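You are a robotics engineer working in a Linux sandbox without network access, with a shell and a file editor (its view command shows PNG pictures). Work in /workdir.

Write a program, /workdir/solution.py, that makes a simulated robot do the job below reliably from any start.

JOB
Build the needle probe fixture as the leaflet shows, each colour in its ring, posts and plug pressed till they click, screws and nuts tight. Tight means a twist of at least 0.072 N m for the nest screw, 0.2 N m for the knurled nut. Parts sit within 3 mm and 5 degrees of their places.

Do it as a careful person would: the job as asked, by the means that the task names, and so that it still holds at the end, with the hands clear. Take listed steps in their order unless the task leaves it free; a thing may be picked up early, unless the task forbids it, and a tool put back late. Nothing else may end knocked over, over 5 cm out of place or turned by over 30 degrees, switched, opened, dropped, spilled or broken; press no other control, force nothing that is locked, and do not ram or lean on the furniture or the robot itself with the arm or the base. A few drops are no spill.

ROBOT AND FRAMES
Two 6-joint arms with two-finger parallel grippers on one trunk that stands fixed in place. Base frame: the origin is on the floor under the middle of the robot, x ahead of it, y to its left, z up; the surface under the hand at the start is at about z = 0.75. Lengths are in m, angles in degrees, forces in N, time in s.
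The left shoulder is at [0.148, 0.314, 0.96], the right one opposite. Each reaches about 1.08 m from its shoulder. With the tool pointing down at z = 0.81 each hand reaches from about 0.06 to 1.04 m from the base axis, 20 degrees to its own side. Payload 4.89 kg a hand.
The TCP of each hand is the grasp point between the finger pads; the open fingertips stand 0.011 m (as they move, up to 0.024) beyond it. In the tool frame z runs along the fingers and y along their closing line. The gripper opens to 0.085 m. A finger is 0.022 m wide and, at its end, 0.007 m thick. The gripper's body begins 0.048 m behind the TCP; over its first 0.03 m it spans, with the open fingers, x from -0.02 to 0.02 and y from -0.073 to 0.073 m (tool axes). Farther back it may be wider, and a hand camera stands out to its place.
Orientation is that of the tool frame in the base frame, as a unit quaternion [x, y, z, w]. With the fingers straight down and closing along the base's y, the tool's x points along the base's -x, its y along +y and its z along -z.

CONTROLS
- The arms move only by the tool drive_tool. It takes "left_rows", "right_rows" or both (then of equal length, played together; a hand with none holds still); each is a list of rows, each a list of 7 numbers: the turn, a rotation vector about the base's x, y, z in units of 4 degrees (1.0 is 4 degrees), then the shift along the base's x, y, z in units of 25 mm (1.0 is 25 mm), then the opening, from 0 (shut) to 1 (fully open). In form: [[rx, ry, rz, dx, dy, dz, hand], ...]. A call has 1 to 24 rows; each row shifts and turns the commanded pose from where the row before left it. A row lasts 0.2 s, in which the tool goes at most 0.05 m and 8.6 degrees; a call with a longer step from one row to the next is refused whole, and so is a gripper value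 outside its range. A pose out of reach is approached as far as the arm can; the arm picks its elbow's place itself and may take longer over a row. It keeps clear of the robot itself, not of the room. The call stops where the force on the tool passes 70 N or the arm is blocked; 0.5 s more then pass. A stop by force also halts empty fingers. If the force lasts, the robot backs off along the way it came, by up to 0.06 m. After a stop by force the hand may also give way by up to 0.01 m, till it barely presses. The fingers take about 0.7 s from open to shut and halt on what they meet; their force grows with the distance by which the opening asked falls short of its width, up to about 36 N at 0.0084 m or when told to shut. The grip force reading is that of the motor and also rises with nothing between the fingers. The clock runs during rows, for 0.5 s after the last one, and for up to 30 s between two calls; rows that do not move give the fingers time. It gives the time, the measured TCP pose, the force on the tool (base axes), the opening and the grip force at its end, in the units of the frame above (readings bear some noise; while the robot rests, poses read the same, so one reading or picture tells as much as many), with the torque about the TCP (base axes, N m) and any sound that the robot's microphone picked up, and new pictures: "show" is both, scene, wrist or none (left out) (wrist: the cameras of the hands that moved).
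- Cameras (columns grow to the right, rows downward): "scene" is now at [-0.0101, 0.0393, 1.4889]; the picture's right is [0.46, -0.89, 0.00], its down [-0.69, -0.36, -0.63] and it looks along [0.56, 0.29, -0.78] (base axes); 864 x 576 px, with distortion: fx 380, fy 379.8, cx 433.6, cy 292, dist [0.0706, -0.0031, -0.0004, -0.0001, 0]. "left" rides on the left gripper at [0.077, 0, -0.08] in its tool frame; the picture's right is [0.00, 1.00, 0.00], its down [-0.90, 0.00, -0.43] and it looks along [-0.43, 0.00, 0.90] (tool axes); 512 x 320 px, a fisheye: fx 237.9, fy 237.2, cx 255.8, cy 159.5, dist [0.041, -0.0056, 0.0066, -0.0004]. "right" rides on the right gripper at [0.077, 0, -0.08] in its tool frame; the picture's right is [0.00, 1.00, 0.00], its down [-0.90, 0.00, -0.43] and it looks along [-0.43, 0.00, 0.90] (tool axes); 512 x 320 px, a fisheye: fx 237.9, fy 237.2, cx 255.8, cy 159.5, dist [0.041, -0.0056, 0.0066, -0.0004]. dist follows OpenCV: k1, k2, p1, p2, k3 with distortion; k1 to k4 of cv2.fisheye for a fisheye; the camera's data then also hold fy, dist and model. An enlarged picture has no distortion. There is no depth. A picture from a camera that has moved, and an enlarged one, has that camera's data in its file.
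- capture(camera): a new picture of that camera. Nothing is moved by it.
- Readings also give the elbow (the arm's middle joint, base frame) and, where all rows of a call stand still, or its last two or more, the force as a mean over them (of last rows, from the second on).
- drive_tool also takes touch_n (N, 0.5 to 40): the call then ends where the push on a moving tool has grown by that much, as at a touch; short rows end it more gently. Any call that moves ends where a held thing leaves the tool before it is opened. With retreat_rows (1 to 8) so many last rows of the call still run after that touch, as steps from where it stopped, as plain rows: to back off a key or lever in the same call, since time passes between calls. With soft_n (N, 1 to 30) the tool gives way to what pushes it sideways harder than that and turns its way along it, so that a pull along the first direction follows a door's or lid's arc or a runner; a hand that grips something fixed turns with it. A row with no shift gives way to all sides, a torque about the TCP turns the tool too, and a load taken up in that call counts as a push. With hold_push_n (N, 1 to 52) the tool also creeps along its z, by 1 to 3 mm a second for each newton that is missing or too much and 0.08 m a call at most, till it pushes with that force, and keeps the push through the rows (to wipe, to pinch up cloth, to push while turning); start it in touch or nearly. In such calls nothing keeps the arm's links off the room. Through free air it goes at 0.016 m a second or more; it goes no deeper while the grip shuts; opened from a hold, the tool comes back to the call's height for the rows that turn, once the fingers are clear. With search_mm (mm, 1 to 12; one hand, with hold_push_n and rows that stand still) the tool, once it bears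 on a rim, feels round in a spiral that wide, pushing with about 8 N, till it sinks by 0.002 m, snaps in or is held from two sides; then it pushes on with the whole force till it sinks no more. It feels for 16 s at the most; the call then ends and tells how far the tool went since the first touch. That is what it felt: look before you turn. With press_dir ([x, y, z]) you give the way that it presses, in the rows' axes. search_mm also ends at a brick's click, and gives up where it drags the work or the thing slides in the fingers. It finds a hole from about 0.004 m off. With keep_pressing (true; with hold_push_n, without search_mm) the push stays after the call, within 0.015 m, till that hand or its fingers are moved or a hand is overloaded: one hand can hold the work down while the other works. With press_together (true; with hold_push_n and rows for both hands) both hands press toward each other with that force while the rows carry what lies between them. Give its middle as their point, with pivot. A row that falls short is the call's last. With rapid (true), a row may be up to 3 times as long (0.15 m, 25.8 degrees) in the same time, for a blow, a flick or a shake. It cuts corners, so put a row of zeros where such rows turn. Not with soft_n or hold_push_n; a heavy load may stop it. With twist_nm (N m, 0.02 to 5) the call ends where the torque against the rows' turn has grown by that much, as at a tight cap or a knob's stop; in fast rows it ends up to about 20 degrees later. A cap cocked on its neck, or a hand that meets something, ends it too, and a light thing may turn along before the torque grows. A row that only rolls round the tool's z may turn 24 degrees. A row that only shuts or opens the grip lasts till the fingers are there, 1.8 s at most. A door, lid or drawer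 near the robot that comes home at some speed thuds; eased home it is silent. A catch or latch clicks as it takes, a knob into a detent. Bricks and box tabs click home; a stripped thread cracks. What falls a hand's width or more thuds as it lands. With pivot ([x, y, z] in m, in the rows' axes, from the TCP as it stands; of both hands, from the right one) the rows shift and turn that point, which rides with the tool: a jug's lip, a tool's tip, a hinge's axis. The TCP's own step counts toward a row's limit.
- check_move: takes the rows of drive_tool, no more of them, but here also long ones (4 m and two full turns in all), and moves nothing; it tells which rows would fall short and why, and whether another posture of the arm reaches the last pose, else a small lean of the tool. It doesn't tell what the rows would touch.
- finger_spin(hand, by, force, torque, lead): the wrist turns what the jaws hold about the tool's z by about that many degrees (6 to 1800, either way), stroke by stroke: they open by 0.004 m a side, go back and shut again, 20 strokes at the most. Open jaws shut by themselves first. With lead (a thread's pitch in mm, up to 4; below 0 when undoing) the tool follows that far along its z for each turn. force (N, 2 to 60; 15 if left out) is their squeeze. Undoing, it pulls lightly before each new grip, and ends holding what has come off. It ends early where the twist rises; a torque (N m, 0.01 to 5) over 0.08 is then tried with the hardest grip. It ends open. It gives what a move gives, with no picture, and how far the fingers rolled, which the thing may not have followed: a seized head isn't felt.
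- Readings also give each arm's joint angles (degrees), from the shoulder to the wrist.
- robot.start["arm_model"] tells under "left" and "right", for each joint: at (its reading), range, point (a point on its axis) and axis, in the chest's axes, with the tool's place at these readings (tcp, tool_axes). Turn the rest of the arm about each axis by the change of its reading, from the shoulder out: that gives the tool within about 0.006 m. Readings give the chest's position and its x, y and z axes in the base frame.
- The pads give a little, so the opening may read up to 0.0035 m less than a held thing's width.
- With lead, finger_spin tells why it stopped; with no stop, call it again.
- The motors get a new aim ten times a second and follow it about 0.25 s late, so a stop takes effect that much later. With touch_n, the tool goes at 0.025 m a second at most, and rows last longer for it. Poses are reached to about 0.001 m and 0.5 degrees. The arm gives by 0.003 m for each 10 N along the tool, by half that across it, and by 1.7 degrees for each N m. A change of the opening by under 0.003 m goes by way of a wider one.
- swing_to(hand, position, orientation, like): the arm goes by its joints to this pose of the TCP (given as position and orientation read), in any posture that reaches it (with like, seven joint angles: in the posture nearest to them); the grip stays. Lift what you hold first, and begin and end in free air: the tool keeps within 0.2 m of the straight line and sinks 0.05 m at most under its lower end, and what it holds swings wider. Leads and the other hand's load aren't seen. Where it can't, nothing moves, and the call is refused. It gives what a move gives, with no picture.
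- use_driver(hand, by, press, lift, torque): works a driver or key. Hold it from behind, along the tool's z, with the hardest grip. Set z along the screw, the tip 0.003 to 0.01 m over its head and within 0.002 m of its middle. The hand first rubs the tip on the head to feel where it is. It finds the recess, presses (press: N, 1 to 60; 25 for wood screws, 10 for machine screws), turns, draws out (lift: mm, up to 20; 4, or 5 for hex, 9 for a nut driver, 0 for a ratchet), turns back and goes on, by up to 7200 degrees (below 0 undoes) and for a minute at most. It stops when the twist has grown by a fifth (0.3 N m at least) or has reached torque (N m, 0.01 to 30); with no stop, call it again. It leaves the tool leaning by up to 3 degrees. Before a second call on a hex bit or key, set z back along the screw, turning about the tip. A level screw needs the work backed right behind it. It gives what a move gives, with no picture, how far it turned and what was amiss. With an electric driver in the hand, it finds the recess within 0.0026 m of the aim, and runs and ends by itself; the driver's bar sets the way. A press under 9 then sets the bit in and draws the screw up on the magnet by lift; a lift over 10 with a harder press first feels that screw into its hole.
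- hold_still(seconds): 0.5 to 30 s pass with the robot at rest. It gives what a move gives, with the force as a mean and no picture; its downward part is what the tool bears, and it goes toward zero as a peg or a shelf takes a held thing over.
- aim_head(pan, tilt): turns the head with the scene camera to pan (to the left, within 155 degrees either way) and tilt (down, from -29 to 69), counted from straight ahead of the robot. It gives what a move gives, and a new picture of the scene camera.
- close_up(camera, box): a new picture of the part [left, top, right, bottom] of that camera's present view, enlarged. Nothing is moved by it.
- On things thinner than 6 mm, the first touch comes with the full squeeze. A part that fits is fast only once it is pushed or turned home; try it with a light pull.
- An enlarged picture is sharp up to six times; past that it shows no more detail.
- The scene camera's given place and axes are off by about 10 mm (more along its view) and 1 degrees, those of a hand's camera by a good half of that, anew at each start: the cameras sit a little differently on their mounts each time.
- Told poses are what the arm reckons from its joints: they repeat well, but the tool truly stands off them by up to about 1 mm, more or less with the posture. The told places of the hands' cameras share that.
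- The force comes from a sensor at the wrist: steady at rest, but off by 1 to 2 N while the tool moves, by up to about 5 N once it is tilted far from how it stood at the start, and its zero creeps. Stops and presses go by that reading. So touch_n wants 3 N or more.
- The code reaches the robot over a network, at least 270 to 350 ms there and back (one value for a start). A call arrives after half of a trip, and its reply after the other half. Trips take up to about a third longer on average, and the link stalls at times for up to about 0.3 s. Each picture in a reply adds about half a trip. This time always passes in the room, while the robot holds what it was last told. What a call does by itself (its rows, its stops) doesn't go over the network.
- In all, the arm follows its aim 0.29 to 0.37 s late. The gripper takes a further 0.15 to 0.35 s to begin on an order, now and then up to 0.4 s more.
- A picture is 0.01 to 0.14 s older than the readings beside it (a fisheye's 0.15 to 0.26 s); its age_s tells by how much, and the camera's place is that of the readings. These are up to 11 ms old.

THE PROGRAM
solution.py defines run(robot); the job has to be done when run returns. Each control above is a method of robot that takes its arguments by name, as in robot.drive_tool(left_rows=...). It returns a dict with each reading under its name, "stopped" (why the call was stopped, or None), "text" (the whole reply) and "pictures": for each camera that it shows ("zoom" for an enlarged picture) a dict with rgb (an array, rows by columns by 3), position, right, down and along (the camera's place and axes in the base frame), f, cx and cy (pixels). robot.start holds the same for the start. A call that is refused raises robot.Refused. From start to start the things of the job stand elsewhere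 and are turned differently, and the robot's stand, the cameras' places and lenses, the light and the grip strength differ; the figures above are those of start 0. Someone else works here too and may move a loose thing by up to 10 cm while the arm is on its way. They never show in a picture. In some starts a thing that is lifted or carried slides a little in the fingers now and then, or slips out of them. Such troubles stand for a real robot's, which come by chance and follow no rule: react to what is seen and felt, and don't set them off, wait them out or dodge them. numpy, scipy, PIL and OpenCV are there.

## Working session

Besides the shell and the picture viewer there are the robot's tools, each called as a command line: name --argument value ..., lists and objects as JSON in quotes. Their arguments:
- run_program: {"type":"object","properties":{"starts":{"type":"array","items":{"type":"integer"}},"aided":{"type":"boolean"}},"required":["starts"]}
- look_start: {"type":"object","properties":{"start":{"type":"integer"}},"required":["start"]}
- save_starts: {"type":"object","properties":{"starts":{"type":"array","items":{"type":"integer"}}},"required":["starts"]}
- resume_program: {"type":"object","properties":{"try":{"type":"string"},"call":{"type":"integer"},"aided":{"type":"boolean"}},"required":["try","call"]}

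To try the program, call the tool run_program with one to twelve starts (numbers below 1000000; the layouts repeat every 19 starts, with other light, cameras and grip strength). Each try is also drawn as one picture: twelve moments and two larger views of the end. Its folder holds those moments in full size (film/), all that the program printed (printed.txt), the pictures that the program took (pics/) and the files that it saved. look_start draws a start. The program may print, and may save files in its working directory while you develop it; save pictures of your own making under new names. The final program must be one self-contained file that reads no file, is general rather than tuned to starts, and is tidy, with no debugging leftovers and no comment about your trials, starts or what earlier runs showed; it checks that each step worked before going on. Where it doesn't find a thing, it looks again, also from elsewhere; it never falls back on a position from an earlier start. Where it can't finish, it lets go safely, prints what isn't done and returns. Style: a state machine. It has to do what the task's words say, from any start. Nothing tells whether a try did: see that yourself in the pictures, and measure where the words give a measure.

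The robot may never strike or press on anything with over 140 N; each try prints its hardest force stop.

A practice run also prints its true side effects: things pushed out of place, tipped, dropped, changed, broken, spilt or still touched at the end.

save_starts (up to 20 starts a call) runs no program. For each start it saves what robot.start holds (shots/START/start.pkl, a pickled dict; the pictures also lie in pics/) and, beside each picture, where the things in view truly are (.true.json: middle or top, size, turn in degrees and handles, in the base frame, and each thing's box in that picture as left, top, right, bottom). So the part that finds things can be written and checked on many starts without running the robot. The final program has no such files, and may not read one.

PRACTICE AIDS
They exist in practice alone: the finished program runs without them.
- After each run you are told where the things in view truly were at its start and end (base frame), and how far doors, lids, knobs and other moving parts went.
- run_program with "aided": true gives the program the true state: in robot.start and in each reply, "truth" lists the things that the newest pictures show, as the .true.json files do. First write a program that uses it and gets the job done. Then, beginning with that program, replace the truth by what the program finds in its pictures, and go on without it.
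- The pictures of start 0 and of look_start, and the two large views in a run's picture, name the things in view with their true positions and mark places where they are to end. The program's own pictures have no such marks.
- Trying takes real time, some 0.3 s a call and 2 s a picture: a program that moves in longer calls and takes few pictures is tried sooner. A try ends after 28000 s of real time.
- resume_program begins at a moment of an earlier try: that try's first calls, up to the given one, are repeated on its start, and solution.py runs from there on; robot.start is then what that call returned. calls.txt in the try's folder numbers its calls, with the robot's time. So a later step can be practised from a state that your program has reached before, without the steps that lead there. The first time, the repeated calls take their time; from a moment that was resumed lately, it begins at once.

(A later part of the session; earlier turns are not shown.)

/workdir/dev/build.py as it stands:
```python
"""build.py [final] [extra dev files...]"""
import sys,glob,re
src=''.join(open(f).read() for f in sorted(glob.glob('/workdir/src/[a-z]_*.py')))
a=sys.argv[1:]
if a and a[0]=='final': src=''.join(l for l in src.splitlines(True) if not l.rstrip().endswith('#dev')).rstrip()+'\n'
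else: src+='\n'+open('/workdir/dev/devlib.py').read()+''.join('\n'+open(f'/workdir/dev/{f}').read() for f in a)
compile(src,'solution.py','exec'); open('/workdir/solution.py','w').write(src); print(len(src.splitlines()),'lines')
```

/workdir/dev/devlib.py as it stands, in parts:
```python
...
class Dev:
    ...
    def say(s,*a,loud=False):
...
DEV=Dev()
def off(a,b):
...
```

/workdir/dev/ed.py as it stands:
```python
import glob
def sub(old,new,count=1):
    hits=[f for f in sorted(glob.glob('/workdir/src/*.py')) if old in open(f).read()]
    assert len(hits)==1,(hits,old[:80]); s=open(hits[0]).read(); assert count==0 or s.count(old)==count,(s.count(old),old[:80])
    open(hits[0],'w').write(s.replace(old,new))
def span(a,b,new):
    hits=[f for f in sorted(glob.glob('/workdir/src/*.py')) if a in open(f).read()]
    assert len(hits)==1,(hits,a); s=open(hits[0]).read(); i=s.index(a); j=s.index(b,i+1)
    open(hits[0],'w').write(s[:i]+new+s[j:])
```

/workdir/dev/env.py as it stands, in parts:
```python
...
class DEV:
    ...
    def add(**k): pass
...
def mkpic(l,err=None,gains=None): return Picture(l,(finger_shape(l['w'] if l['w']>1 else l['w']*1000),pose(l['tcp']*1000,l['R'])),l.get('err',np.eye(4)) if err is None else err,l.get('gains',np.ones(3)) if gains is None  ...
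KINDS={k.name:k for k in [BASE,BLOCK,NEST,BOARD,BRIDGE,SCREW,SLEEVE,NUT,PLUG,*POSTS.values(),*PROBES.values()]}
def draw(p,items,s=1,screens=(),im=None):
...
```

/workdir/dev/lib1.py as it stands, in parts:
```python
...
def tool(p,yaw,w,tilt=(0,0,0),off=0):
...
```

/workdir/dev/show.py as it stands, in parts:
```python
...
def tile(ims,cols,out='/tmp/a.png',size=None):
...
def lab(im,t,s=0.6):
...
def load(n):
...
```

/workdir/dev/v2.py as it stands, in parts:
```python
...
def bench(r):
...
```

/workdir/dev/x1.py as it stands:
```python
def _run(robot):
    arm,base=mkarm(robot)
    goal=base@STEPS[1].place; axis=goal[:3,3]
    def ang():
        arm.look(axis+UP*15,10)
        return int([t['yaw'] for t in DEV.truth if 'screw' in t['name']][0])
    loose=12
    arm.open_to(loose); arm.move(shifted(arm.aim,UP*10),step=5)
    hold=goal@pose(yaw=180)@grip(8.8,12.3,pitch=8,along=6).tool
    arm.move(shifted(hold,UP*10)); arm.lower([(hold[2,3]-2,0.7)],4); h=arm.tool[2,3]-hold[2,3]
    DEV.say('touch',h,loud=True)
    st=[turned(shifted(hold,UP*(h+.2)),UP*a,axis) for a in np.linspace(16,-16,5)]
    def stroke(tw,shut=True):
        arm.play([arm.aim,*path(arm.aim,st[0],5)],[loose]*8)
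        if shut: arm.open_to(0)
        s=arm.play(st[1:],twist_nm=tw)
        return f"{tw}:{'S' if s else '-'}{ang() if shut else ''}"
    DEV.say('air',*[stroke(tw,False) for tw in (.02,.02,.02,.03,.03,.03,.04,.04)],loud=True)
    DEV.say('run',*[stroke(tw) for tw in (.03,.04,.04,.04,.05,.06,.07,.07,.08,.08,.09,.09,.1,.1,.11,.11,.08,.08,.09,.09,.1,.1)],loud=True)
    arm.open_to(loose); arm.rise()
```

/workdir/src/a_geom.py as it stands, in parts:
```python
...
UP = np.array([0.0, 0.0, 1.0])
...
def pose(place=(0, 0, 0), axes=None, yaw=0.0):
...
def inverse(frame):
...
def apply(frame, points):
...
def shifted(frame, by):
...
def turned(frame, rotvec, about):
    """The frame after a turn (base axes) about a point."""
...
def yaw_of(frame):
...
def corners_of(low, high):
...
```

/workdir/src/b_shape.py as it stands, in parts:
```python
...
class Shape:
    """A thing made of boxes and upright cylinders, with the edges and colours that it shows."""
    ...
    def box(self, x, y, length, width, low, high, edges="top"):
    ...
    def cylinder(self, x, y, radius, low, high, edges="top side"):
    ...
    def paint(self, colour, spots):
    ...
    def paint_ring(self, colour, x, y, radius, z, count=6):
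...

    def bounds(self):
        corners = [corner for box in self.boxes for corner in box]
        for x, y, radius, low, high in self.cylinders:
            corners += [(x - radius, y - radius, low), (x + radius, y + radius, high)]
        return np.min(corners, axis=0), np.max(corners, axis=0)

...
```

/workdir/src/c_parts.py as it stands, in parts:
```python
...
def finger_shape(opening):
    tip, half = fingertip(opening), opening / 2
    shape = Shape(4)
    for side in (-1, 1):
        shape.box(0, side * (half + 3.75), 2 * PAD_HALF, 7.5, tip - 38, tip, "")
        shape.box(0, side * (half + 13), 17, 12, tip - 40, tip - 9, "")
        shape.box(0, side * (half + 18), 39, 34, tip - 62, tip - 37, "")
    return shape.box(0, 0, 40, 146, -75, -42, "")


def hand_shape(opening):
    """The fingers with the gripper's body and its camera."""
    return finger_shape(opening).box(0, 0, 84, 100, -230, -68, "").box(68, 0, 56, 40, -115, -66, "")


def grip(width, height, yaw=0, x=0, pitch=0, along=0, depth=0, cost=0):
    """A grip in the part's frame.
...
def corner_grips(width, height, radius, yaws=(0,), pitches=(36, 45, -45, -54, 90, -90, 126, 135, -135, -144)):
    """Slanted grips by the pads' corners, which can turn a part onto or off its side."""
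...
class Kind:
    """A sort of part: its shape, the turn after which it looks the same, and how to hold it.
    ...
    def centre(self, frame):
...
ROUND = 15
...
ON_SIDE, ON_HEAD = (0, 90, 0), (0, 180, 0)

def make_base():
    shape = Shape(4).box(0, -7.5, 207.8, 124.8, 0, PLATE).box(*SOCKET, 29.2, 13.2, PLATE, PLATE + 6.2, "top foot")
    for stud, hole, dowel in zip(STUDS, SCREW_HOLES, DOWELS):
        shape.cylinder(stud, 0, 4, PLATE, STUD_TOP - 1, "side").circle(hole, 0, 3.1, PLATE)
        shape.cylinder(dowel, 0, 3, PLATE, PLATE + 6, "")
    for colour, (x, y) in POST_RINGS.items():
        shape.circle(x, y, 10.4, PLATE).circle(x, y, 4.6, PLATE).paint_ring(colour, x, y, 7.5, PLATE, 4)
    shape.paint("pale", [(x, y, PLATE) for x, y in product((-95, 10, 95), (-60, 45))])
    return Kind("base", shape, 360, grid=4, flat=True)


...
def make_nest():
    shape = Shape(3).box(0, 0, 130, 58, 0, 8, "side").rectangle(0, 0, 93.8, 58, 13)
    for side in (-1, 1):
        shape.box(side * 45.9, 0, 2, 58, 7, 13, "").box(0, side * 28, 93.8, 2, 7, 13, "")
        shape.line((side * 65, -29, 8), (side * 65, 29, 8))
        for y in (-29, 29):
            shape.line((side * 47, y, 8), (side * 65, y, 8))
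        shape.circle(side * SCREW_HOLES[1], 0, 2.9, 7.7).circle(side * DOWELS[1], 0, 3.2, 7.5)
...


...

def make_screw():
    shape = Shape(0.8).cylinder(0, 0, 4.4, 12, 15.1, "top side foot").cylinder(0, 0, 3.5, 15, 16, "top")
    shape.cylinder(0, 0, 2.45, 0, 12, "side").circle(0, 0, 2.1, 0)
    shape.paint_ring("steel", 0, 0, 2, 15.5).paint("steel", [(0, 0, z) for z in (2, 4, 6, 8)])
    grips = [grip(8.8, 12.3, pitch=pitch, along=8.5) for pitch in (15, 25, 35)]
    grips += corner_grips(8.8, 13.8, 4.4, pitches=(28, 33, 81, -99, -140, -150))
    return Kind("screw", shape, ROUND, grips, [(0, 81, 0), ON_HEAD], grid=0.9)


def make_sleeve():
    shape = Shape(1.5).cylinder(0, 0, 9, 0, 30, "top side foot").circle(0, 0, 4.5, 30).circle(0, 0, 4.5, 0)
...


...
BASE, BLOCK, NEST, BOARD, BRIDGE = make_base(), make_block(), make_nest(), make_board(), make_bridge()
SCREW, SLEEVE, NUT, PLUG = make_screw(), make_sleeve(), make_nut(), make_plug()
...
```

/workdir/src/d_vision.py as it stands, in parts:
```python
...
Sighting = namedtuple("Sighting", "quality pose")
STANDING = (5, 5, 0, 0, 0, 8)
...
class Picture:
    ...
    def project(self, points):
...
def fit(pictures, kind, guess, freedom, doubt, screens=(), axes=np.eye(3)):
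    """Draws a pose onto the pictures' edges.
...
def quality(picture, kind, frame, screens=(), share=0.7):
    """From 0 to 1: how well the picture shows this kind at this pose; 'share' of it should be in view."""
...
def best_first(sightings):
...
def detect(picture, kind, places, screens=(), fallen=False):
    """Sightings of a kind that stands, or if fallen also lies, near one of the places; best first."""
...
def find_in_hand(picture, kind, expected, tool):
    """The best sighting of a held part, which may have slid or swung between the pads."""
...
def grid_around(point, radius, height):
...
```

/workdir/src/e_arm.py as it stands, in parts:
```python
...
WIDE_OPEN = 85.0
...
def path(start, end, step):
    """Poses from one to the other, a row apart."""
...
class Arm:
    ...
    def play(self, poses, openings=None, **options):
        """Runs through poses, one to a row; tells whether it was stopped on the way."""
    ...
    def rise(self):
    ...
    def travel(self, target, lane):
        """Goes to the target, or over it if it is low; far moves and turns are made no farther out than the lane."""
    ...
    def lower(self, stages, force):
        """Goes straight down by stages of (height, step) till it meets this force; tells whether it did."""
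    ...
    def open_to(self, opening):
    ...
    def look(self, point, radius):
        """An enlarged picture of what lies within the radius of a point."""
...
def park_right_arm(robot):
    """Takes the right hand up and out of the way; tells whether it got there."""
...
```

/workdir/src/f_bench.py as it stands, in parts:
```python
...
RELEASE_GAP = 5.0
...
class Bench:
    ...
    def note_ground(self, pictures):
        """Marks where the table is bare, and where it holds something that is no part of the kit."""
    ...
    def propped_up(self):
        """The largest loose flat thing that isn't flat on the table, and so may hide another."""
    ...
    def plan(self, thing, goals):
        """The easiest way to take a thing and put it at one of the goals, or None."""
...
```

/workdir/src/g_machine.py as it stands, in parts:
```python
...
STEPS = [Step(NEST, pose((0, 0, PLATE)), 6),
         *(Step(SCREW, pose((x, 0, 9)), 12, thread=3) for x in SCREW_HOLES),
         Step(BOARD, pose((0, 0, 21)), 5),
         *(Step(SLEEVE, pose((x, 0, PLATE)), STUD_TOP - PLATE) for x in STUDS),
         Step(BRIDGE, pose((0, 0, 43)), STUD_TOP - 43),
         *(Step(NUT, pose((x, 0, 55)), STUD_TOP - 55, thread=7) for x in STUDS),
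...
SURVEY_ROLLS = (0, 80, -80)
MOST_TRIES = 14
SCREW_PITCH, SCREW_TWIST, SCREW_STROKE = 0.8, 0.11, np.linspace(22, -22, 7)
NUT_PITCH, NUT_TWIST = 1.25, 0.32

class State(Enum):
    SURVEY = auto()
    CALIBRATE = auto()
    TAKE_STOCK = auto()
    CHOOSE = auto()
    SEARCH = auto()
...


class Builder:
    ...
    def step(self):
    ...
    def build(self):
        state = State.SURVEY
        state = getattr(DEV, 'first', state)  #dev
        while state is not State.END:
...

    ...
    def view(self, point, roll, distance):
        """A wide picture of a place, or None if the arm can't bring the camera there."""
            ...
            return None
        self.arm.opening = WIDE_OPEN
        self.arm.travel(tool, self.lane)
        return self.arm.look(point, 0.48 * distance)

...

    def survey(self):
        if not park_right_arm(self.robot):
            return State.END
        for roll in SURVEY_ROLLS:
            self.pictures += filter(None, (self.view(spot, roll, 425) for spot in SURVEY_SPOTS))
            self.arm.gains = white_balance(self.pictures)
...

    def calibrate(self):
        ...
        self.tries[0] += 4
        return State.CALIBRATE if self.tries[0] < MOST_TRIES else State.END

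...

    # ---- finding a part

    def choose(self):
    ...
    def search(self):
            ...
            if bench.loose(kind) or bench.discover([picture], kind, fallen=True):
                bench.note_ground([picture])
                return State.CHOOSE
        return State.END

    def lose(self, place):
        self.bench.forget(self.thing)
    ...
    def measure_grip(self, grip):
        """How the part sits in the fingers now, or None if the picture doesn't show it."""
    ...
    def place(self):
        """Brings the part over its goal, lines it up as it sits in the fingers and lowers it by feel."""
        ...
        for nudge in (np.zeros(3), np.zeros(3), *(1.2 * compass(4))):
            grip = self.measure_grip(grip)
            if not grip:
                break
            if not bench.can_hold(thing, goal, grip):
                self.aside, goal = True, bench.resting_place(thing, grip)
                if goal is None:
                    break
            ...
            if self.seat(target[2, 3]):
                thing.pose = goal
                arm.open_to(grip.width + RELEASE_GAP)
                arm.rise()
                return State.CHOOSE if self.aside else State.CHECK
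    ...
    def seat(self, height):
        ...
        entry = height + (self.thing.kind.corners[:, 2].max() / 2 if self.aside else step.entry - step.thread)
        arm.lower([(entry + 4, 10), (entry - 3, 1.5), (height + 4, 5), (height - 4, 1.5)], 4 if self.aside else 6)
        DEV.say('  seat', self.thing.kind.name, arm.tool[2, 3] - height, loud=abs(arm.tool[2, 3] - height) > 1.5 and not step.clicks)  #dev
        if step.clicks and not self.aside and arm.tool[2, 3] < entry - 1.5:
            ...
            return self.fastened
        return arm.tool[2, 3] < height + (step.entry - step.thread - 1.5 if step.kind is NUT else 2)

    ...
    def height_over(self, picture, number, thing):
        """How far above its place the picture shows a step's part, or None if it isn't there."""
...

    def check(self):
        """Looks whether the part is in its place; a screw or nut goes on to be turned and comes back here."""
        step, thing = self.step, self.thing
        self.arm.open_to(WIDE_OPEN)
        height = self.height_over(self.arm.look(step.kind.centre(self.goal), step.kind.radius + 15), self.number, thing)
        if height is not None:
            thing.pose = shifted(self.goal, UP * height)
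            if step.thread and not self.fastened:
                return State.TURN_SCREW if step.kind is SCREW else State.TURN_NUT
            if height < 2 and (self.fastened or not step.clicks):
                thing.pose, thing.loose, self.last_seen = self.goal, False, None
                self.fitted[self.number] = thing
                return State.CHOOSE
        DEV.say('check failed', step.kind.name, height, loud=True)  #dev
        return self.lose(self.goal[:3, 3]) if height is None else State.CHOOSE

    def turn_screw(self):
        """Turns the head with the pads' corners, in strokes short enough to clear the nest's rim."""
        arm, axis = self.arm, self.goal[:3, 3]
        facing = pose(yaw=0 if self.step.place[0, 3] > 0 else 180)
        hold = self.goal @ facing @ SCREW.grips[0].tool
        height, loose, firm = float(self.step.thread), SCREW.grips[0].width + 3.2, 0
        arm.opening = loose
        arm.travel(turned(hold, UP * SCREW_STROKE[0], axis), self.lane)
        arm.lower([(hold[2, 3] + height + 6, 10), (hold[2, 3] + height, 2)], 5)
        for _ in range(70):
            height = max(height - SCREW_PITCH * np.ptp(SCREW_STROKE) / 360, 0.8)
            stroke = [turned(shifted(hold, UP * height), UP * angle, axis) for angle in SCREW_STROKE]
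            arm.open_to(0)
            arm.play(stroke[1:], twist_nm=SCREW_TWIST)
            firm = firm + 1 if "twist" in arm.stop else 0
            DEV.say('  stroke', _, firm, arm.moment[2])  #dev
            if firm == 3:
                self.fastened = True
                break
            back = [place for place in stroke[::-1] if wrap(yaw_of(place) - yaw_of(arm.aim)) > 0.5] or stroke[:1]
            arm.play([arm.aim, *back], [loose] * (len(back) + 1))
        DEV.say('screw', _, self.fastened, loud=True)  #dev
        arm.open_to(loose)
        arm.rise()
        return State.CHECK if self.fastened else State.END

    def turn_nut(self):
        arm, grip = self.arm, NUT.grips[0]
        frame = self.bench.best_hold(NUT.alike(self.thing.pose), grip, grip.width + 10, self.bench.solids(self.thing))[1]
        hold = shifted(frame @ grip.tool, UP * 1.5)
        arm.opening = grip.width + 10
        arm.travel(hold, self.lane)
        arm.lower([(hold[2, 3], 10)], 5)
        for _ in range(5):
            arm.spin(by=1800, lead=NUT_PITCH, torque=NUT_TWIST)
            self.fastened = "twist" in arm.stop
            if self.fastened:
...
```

resume_program --try "012_start18" --call 153 --aided true

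```text
start 18: the program ran to its end; ended at 555 s after 110 calls; force stops 0; side effects: none; picture: runs/017_start18/film.png
truly, at the start (base frame, m): board nest middle [0.464, 0.456, 0.756], turned -38.0 degrees; target board middle [0.446, 0.582, 0.758], turned -21.0 degrees; probe bridge middle [0.797, 0.657, 0.764], turned 163.0 degrees; red needle probe middle [0.653, 0.17, 0.783], turned -89.0 degrees; yellow needle probe middle [0.612, 0.133, 0.783], turned -89.0 degrees; green needle probe middle [0.654, 0.098, 0.783], turned -89.0 degrees; white needle probe middle [0.61, 0.205, 0.783], turned -89.0 degrees; black needle probe middle [0.612, 0.097, 0.783], turned -89.0 degrees; green needle probe middle [0.652, 0.206, 0.783], turned -89.0 degrees; red needle probe middle [0.611, 0.169, 0.783], turned -89.0 degrees; yellow needle probe middle [0.654, 0.134, 0.783], turned -89.0 degrees; spacer sleeve middle [0.837, 0.361, 0.765], turned -25.0 degrees; spacer sleeve middle [0.712, 0.794, 0.765], turned 23.0 degrees; knurled nut middle [0.595, -0.028, 0.757], turned 180.0 degrees; knurled nut middle [0.489, 0.016, 0.757], turned 12.0 degrees; red binding post middle [0.711, -0.002, 0.765], turned 65.0 degrees
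truly, at the end (base frame, m): board nest middle [0.679, 0.349, 0.769], turned 90.0 degrees; probe bridge middle [0.797, 0.657, 0.764], turned 163.0 degrees; red needle probe middle [0.653, 0.17, 0.783], turned -89.0 degrees; yellow needle probe middle [0.612, 0.133, 0.783], turned -89.0 degrees; green needle probe middle [0.654, 0.098, 0.783], turned -89.0 degrees; white needle probe middle [0.61, 0.205, 0.783], turned -89.0 degrees; black needle probe middle [0.612, 0.097, 0.783], turned -89.0 degrees; green needle probe middle [0.652, 0.206, 0.783], turned -89.0 degrees; red needle probe middle [0.611, 0.169, 0.783], turned -89.0 degrees; yellow needle probe middle [0.654, 0.134, 0.783], turned -89.0 degrees; spacer sleeve middle [0.837, 0.361, 0.765], turned -25.0 degrees; nest screw middle [0.679, 0.406, 0.767], turned -137.0 degrees; knurled nut middle [0.595, -0.028, 0.757], turned 180.0 degrees; knurled nut middle [0.489, 0.016, 0.757], turned 12.0 degrees; red binding post middle [0.711, -0.002, 0.765], turned 65.0 degrees; black binding post middle [0.777, 0.435, 0.765], turned 72.0 degrees
389 touch 0.52
421 air 0.02:- 0.02:- 0.02:- 0.03:- 0.03:- 0.03:- 0.04:- 0.04:-
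551 run 0.03:--61 0.04:--93 0.04:S-124 0.04:S-127 0.05:S-131 0.06:S-132 0.07:S-132 0.07:S-133 0.08:S-133 0.08:S-133 0.09:--134 0.09:S-134 0.1:--134 0.1:S-135 0.11:--135 0.11:--136 0.08:S-136 0.08:S-136 0.09:S-136 0.09:--136 0.1:--137 0.1:--137
sim 555 real 350 cpu 2
```

```bash
cd /workdir/dev
python3 - <<'E'
from ed import *
sub('box(0, 0, 130, 58, 0, 8, "side")','box(0, 0, 130, 58, 0, 7.5, "side")')
E
cat > t2.py <<'E'
from env import *
import collections
names=collections.Counter()
ims=[]
for r in ('12_0','12_1','12_13','12_18'):
    seen=set()
    for i,l in enumerate(load(r)):
        for t in l['truth'] or []: names[t['name']]+=1
        if l['tag'].startswith('PLACE') and 'guess' in l and l['kind'] not in seen:
            seen.add(l['kind'])
            p=mkpic(l); k=KINDS[l['kind']]; tool=pose(l['tcp']*1000,l['R'])
            print(r,i,k.name,end=' '); s=find_in_hand(p,k,l['guess'],tool)
            im=draw(p,[(k,s.pose)])
            for lo,hi in p.gripper[0].boxes[-1:]:
                c=p.project(apply(tool,corners_of(lo,hi)))
                cv2.polylines(im,[cv2.convexHull(c.astype(np.int32))],True,(255,0,0),1)
            ims.append(lab(im,f'{r} {i} {s.quality:.2f}'))
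print(names); tile(ims,4,size=400)
E
python3 t2.py
```

```text
12_0 13 nest     steady 0.44 slid 0.59 [ 1.12 -0.3   1.19 -0.13  0.23  0.24]
12_0 23 screw     steady 0.67 slid 0.71 [ 1.15  0.39 -1.28 -0.53 -1.4   0.13]
12_1 13 nest     steady 0.84 slid 0.84 [ 1.48  0.3  -0.32 -0.04  0.13  0.09]
12_1 16 screw     steady 0.62 slid 0.62 [-2.52 -0.19  2.06  0.01 -3.79 -0.  ]
12_13 13 bridge     steady 0.68 slid 0.69 [ 0.31 -0.24  0.15 -0.26 -0.53  0.07]
12_13 16 board     steady 0.61 slid 0.61 [ 0.28 -0.25 -0.28  0.02 -0.22 -0.37]
12_13 22 nest     steady 0.79 slid 0.79 [-0.21 -0.17  1.02 -0.05 -0.34 -0.15]
12_13 25 screw     steady 0.63 slid 0.69 [ 0.89 -0.02 -1.56 -0.32 -1.84  0.07]
12_18 13 nest     steady 0.77 slid 0.77 [ 0.1   0.65  0.37  0.2   0.44 -0.19]
12_18 16 screw     steady 0.68 slid 0.55 [ 5.52 -0.29 -5.84  0.2   9.04 -0.06]
Counter({'red needle probe': 176, 'yellow needle probe': 176, 'green needle probe': 176, 'spacer sleeve': 176, 'knurled nut': 150, 'board nest': 88, 'target board': 88, 'probe bridge': 88, 'white needle probe': 88, 'black needle probe': 88, 'nest screw': 87, 'red binding post': 27})
```

View /tmp/a.png

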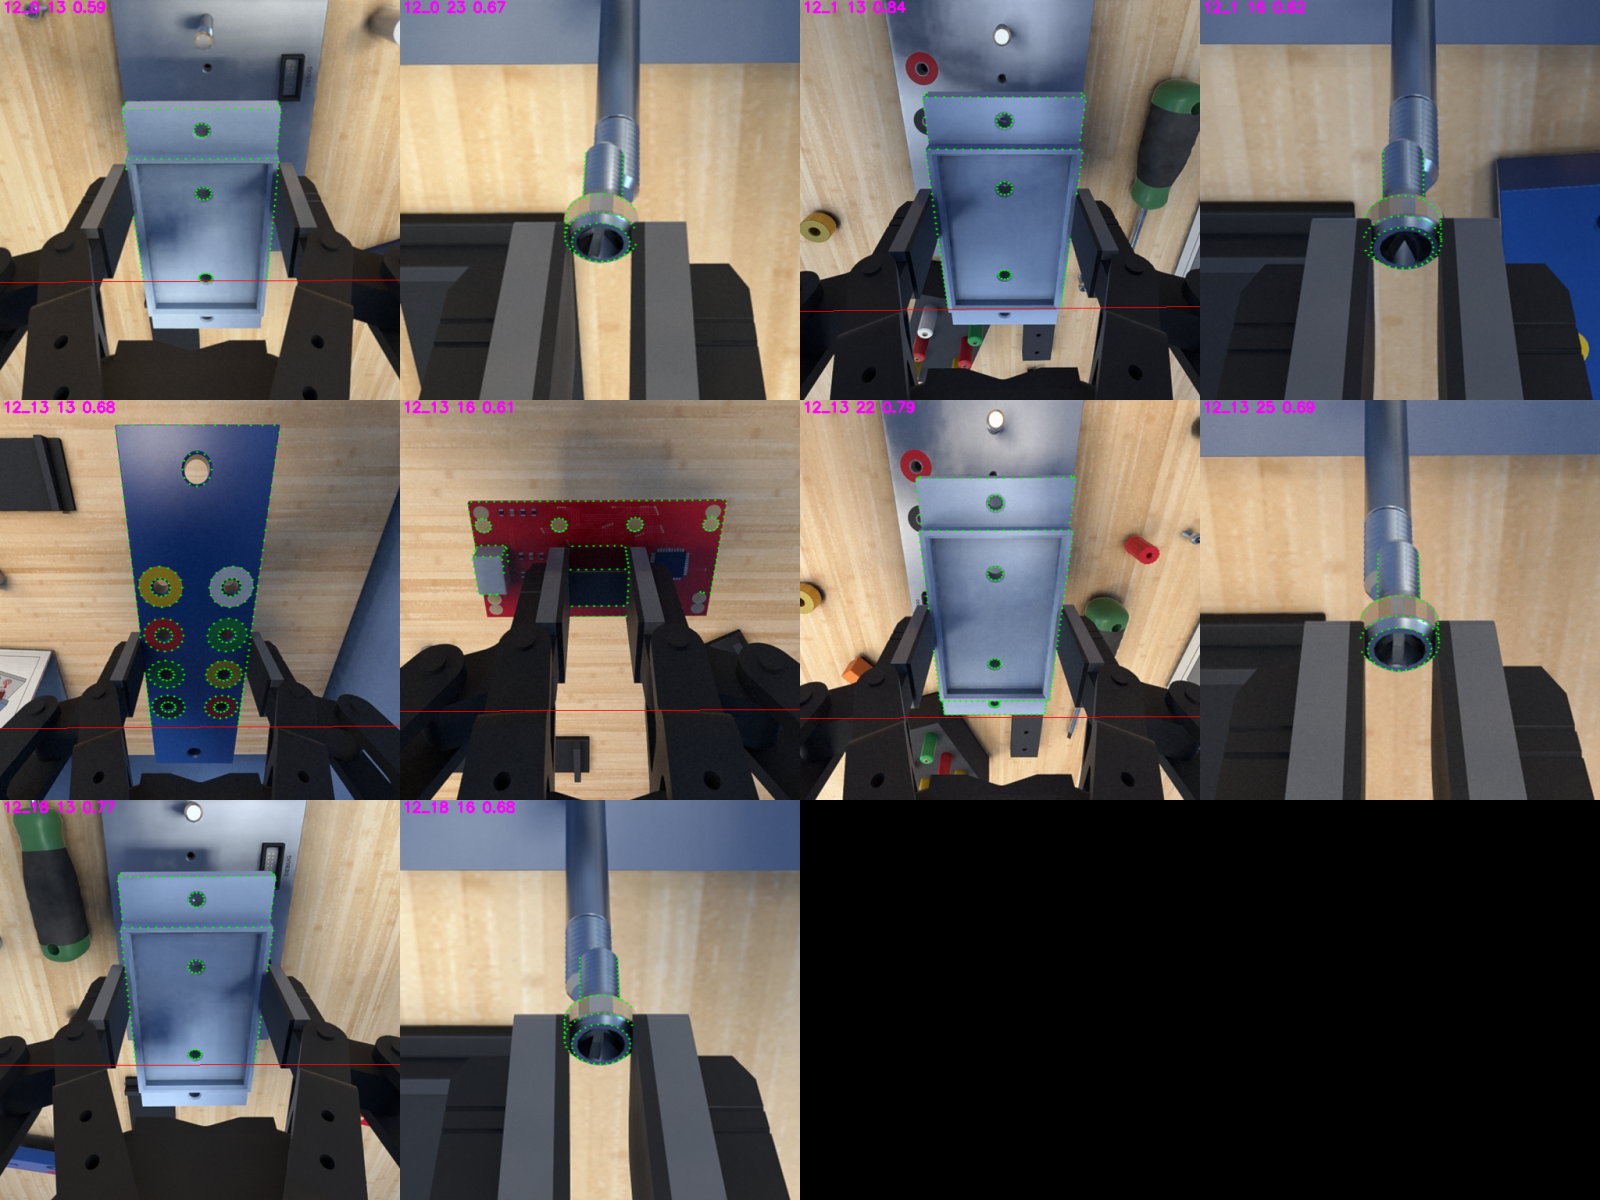

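```bash
cd /workdir/dev; python3 - <<'E'
from ed import *
sub('shape.box(0, 0, 40, 146, -75, -42, "")','shape.box(0, 0, 40, 146, -75, -52, "")')
sub('''    return finger_shape(opening).box(0, 0, 84, 100, -230, -68, "").box(68, 0, 56, 40, -115, -66, "")''',
'''    shape = finger_shape(opening).box(0, 0, 40, 146, -75, -42, "")
    return shape.box(0, 0, 84, 100, -230, -68, "").box(68, 0, 56, 40, -115, -66, "")''')
span('def make_screw','def make_sleeve','''def make_screw():
    shape = Shape(0.8).cylinder(0, 0, 4.46, 12, 15.1, "top side foot").cylinder(0, 0, 3.55, 15, 16, "top")
    shape.cylinder(0, 0, 2.48, 0.4, 12, "side foot").cylinder(0, 0, 2.1, 0, 1, "")
    shape.paint_ring("steel", 0, 0, 2, 15.5).paint("steel", [(0, 0, z) for z in (2, 4, 6, 8)])
    grips = [grip(8.8, 11.5, pitch=15, along=6.5), *(grip(8.8, 12, pitch=pitch, along=8) for pitch in (25, 35))]
    grips += corner_grips(8.8, 13.8, 4.4, pitches=(28, 33, 81, -99, -140, -150))
    return Kind("screw", shape, ROUND, grips, [(0, 81, 0), ON_HEAD], grid=0.9)


''')
sub('''    def bounds(self):''','''    def carry(self, other, offset):
        """Adds the solids of another shape."""
        dx, dy, dz = offset
        self.boxes += [(low + offset, high + offset) for low, high in other.boxes]
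        self.cylinders += [(x + dx, y + dy, radius, low + dz, high + dz) for x, y, radius, low, high in other.cylinders]
        return self

    def bounds(self):''')
sub('''def make_base():
''','''def make_base(steps=()):
    """The base, partly hidden by the parts of these steps."""
''')
sub('''    return Kind("base", shape, 360''','''    for step in steps:
        shape.carry(step.kind.shape, step.place[:3, 3])
    return Kind("base", shape, 360''')
sub('''SCREW_PITCH, SCREW_TWIST, SCREW_STROKE = 0.8, 0.11, np.linspace(22, -22, 7)
''','''SCREW_GRIP = grip(8.8, 12.8, pitch=8, along=6.5)
SCREW_TWIST, SCREW_STROKE, SCREW_STROKES = 0.078, np.linspace(15, -17, 5), 48
''')
span('    def turn_screw','    def turn_nut','''    def turn_screw(self):
        """Turns the head with the fingertips just over the nest, in strokes short enough to clear its rim."""
        arm, loose = self.arm, SCREW_GRIP.width + 3.6
        hold = self.goal @ pose(yaw=0 if self.step.place[0, 3] > 0 else 180) @ SCREW_GRIP.tool
        arm.opening = loose
        arm.travel(hold, self.lane)
        if arm.lower([(hold[2, 3] + 10, 10), (hold[2, 3] - 3, 0.8)], 4) and arm.tool[2, 3] < hold[2, 3] + 2:
            DEV.say('  screw touch', arm.tool[2, 3] - hold[2, 3])  #dev
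            hold[2, 3] = arm.tool[2, 3] + 0.2
            stroke = [turned(hold, UP * angle, self.goal[:3, 3]) for angle in SCREW_STROKE]
            back, shut, firm = stroke[::-1], [0] * len(stroke), 0
            for count in (SCREW_STROKES, *[4] * 8):
                arm.move(stroke[0])
                arm.play((stroke + back) * count, (shut + [loose] * len(back)) * count)
                arm.open_to(loose)
                arm.move(stroke[0])
                arm.open_to(0)
                arm.play(path(arm.aim, stroke[-1], 10), twist_nm=SCREW_TWIST)
                firm = firm + 1 if "torque" in arm.stop and abs(arm.width - SCREW_GRIP.width) < 1 else 0
                DEV.say('  stroke', count, firm, loud=not firm)  #dev
                arm.open_to(loose)
                self.fastened = firm == 2
                if self.fastened:
                    break
        return self.end_turning(hold)

    def end_turning(self, hold):
        self.arm.rise()
        self.arm.travel(hold, self.lane)
        self.tries[self.number] += 0 if self.fastened else 4
        return State.CHECK if self.tries[self.number] <= MOST_TRIES else State.END

''')
sub('''self.fastened = "twist" in arm.stop''','''self.fastened = "torque asked" in arm.stop''')
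sub('''        arm.rise()
        arm.travel(hold, self.lane)
        return State.CHECK if self.fastened else State.END
''','''        return self.end_turning(hold)
''')
# base tracking
sub('''        return State.CALIBRATE if self.tries[0] < MOST_TRIES else State.END''','''        return State.SURVEY if self.tries[0] < MOST_TRIES else State.END''')
sub('''        if not park_right_arm(self.robot):
            return State.END
        for roll in SURVEY_ROLLS:
''','''        self.pictures = []
        for roll in SURVEY_ROLLS:
''')
sub('''    def survey(self):
''','''    def park(self):
        return State.SURVEY if park_right_arm(self.robot) else State.END

    def survey(self):
''')
sub('''    SURVEY = auto()
''','''    PARK = auto()
    SURVEY = auto()
''')
sub("        state = State.SURVEY\n","        state = State.PARK\n")
sub('''    # ---- finding a part
''','''    def find_base(self, held=None):
        """Makes sure of the base, which can slide on the table, with the part in this grip if one is held.

        Returns the move that the base has made, or None if it isn't to be seen.
        """
        fixture, middle = make_base(STEPS[number] for number in self.fitted), BASE.centre(self.base)
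        for roll in (None, *SURVEY_ROLLS):
            picture = self.arm.look(middle, 150) if roll is None else self.view(middle, roll, 330)
            if not picture:
                continue
            screens = [(self.thing.kind.shape, self.arm.tool @ inverse(held.tool))] if held else []
            starts = [self.base]
            if roll is not None:
                places = grid_around(apply(self.base, BASE.anchor), 140, self.bench.table)
                starts += [pose((*seen.pose[:2, 3], self.bench.table), yaw=yaw_of(seen.pose))
                           for seen in detect(picture, fixture, places, screens)]
            frames = [fit([picture], fixture, start, STANDING, 2, screens) for start in starts]
            seen = best_first(Sighting(quality(picture, fixture, frame, screens, 0.3), frame) for frame in frames)[0]
            DEV.say('  base', seen.quality, off(seen.pose, self.base), loud=roll is not None); DEV.add(kind='base', guess=self.base, pose=seen.pose, q=seen.quality)  #dev
            if seen.quality > 0.55:
                return self.move_base(seen.pose)
        return None

    def move_base(self, frame):
        move = frame @ inverse(self.base)
        if np.abs(apply(frame, BASE.corners) - apply(self.base, BASE.corners)).max() < 0.8:
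            return np.eye(4)
        DEV.say('base moved', off(frame, self.base), loud=True)  #dev
        for thing in self.bench.things:
            if thing.kind is BASE or thing in self.fitted.values():
                thing.pose = move @ thing.pose
        self.base = frame
        return move

    # ---- finding a part
''')
sub('''        self.arm.opening = WIDE_OPEN
        self.arm.travel(tool, self.lane)
''','''        if not self.arm.load_width:
            self.arm.opening = WIDE_OPEN
        self.arm.travel(tool, self.lane)
''')
sub('''            grip = self.measure_grip(grip)
            if not grip:
                break
''','''            grip = self.measure_grip(grip)
            move = self.find_base(grip) if grip and not self.aside else np.eye(4)
            if not grip or move is None:
                break
            goal = move @ goal
''')
sub('''                thing.pose = goal
                arm.open_to(grip.width + RELEASE_GAP)
''','''                self.last_seen, thing.pose = thing.centre(), goal
                arm.open_to(grip.width + RELEASE_GAP)
''')
sub('''        arm.lower([(entry + 4, 10), (entry - 3, 1.5), (height + 4, 5), (height - 4, 1.5)], 4 if self.aside else 6)
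''','''        stages = [(entry + 4, 10), (entry - 3, 1.5), (height + 4, 5), (height - 6, 1.5)]
        touched = arm.lower(stages, 4 if self.aside else 6)
''')
sub('''        return arm.tool[2, 3] < height + (step''','''        return touched and arm.tool[2, 3] < height + (step''')
sub('''        return self.lose(self.goal[:3, 3]) if height is None else State.CHOOSE
''','''        if height is not None:
            return State.CHOOSE
        before = self.base
        if self.find_base() is not None and self.base is not before:
            self.arm.travel(self.plan.goal @ self.plan.grip.tool, self.lane)
            return State.CHECK
        return self.lose(self.goal[:3, 3])
''')
sub('''                bench.note_ground([picture])
                return State.CHOOSE
        return State.END
''','''                bench.note_ground([picture])
                return State.CHOOSE
        self.last_seen = None
        return State.CHOOSE if bench.propped_up() else State.END
''')
E
python3 t2.py; python3 build.py
```

```text
12_0 13 nest     steady 0.64 slid 0.63 [ 0.95 -0.33  1.19  0.07 -0.08  0.26]
12_0 23 screw     steady 0.68 slid 0.70 [ 0.27  0.34 -0.06 -0.55 -1.73  0.07]
12_1 13 nest     steady 0.76 slid 0.76 [ 1.4   0.32 -0.38 -0.37 -0.11  0.09]
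12_1 16 screw     steady 0.64 slid 0.64 [-1.24 -0.17  0.89  0.1  -1.47 -0.03]
12_13 13 bridge     steady 0.72 slid 0.73 [ 0.2  -0.23  0.28 -0.28 -0.37  0.07]
12_13 16 board     steady 0.61 slid 0.61 [ 0.28 -0.25 -0.28  0.02 -0.22 -0.37]
12_13 22 nest     steady 0.79 slid 0.79 [-0.21 -0.17  1.02 -0.05 -0.34 -0.15]
12_13 25 screw     steady 0.65 slid 0.68 [ 0.22 -0.02 -0.56 -0.31 -1.8   0.11]
12_18 13 nest     steady 0.78 slid 0.78 [-0.    0.6   0.26  0.43  0.1  -0.12]
12_18 16 screw     steady 0.64 slid 0.69 [-1.27  0.84  1.37 -0.46 -2.58  0.21]
Counter({'red needle probe': 176, 'yellow needle probe': 176, 'green needle probe': 176, 'spacer sleeve': 176, 'knurled nut': 150, 'board nest': 88, 'target board': 88, 'probe bridge': 88, 'white needle probe': 88, 'black needle probe': 88, 'nest screw': 87, 'red binding post': 27})
1715 lines
```

```bash
cd /workdir/dev; python3 - <<'E'
from ed import *
span('    def check(self)','    def turn_screw','''    def check(self):
        """Looks whether the part is in its place; a screw or nut goes on to be turned and comes back here."""
        step, thing = self.step, self.thing
        self.arm.open_to(WIDE_OPEN)
        height = self.height_over(self.arm.look(step.kind.centre(self.goal), step.kind.radius + 15), self.number, thing)
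        for roll in SURVEY_ROLLS:
            if height is None and self.find_base() is not None:
                picture = self.view(step.kind.centre(self.goal), roll, 210)
                height = picture and self.height_over(picture, self.number, thing)
        if height is None:
            DEV.say('check failed', step.kind.name, loud=True)  #dev
            return self.lose(self.goal[:3, 3])
        thing.pose = shifted(self.goal, UP * height)
        if step.thread and not self.fastened:
            return State.TURN_SCREW if step.kind is SCREW else State.TURN_NUT
        if height < 2 and (self.fastened or not step.clicks):
            thing.pose, thing.loose, self.last_seen = self.goal, False, None
            self.fitted[self.number] = thing
        DEV.say('  fitted', step.kind.name, self.number in self.fitted, height, loud=self.number not in self.fitted)  #dev
        return State.CHOOSE

''')
E
python3 build.py
```

```text
1714 lines
```

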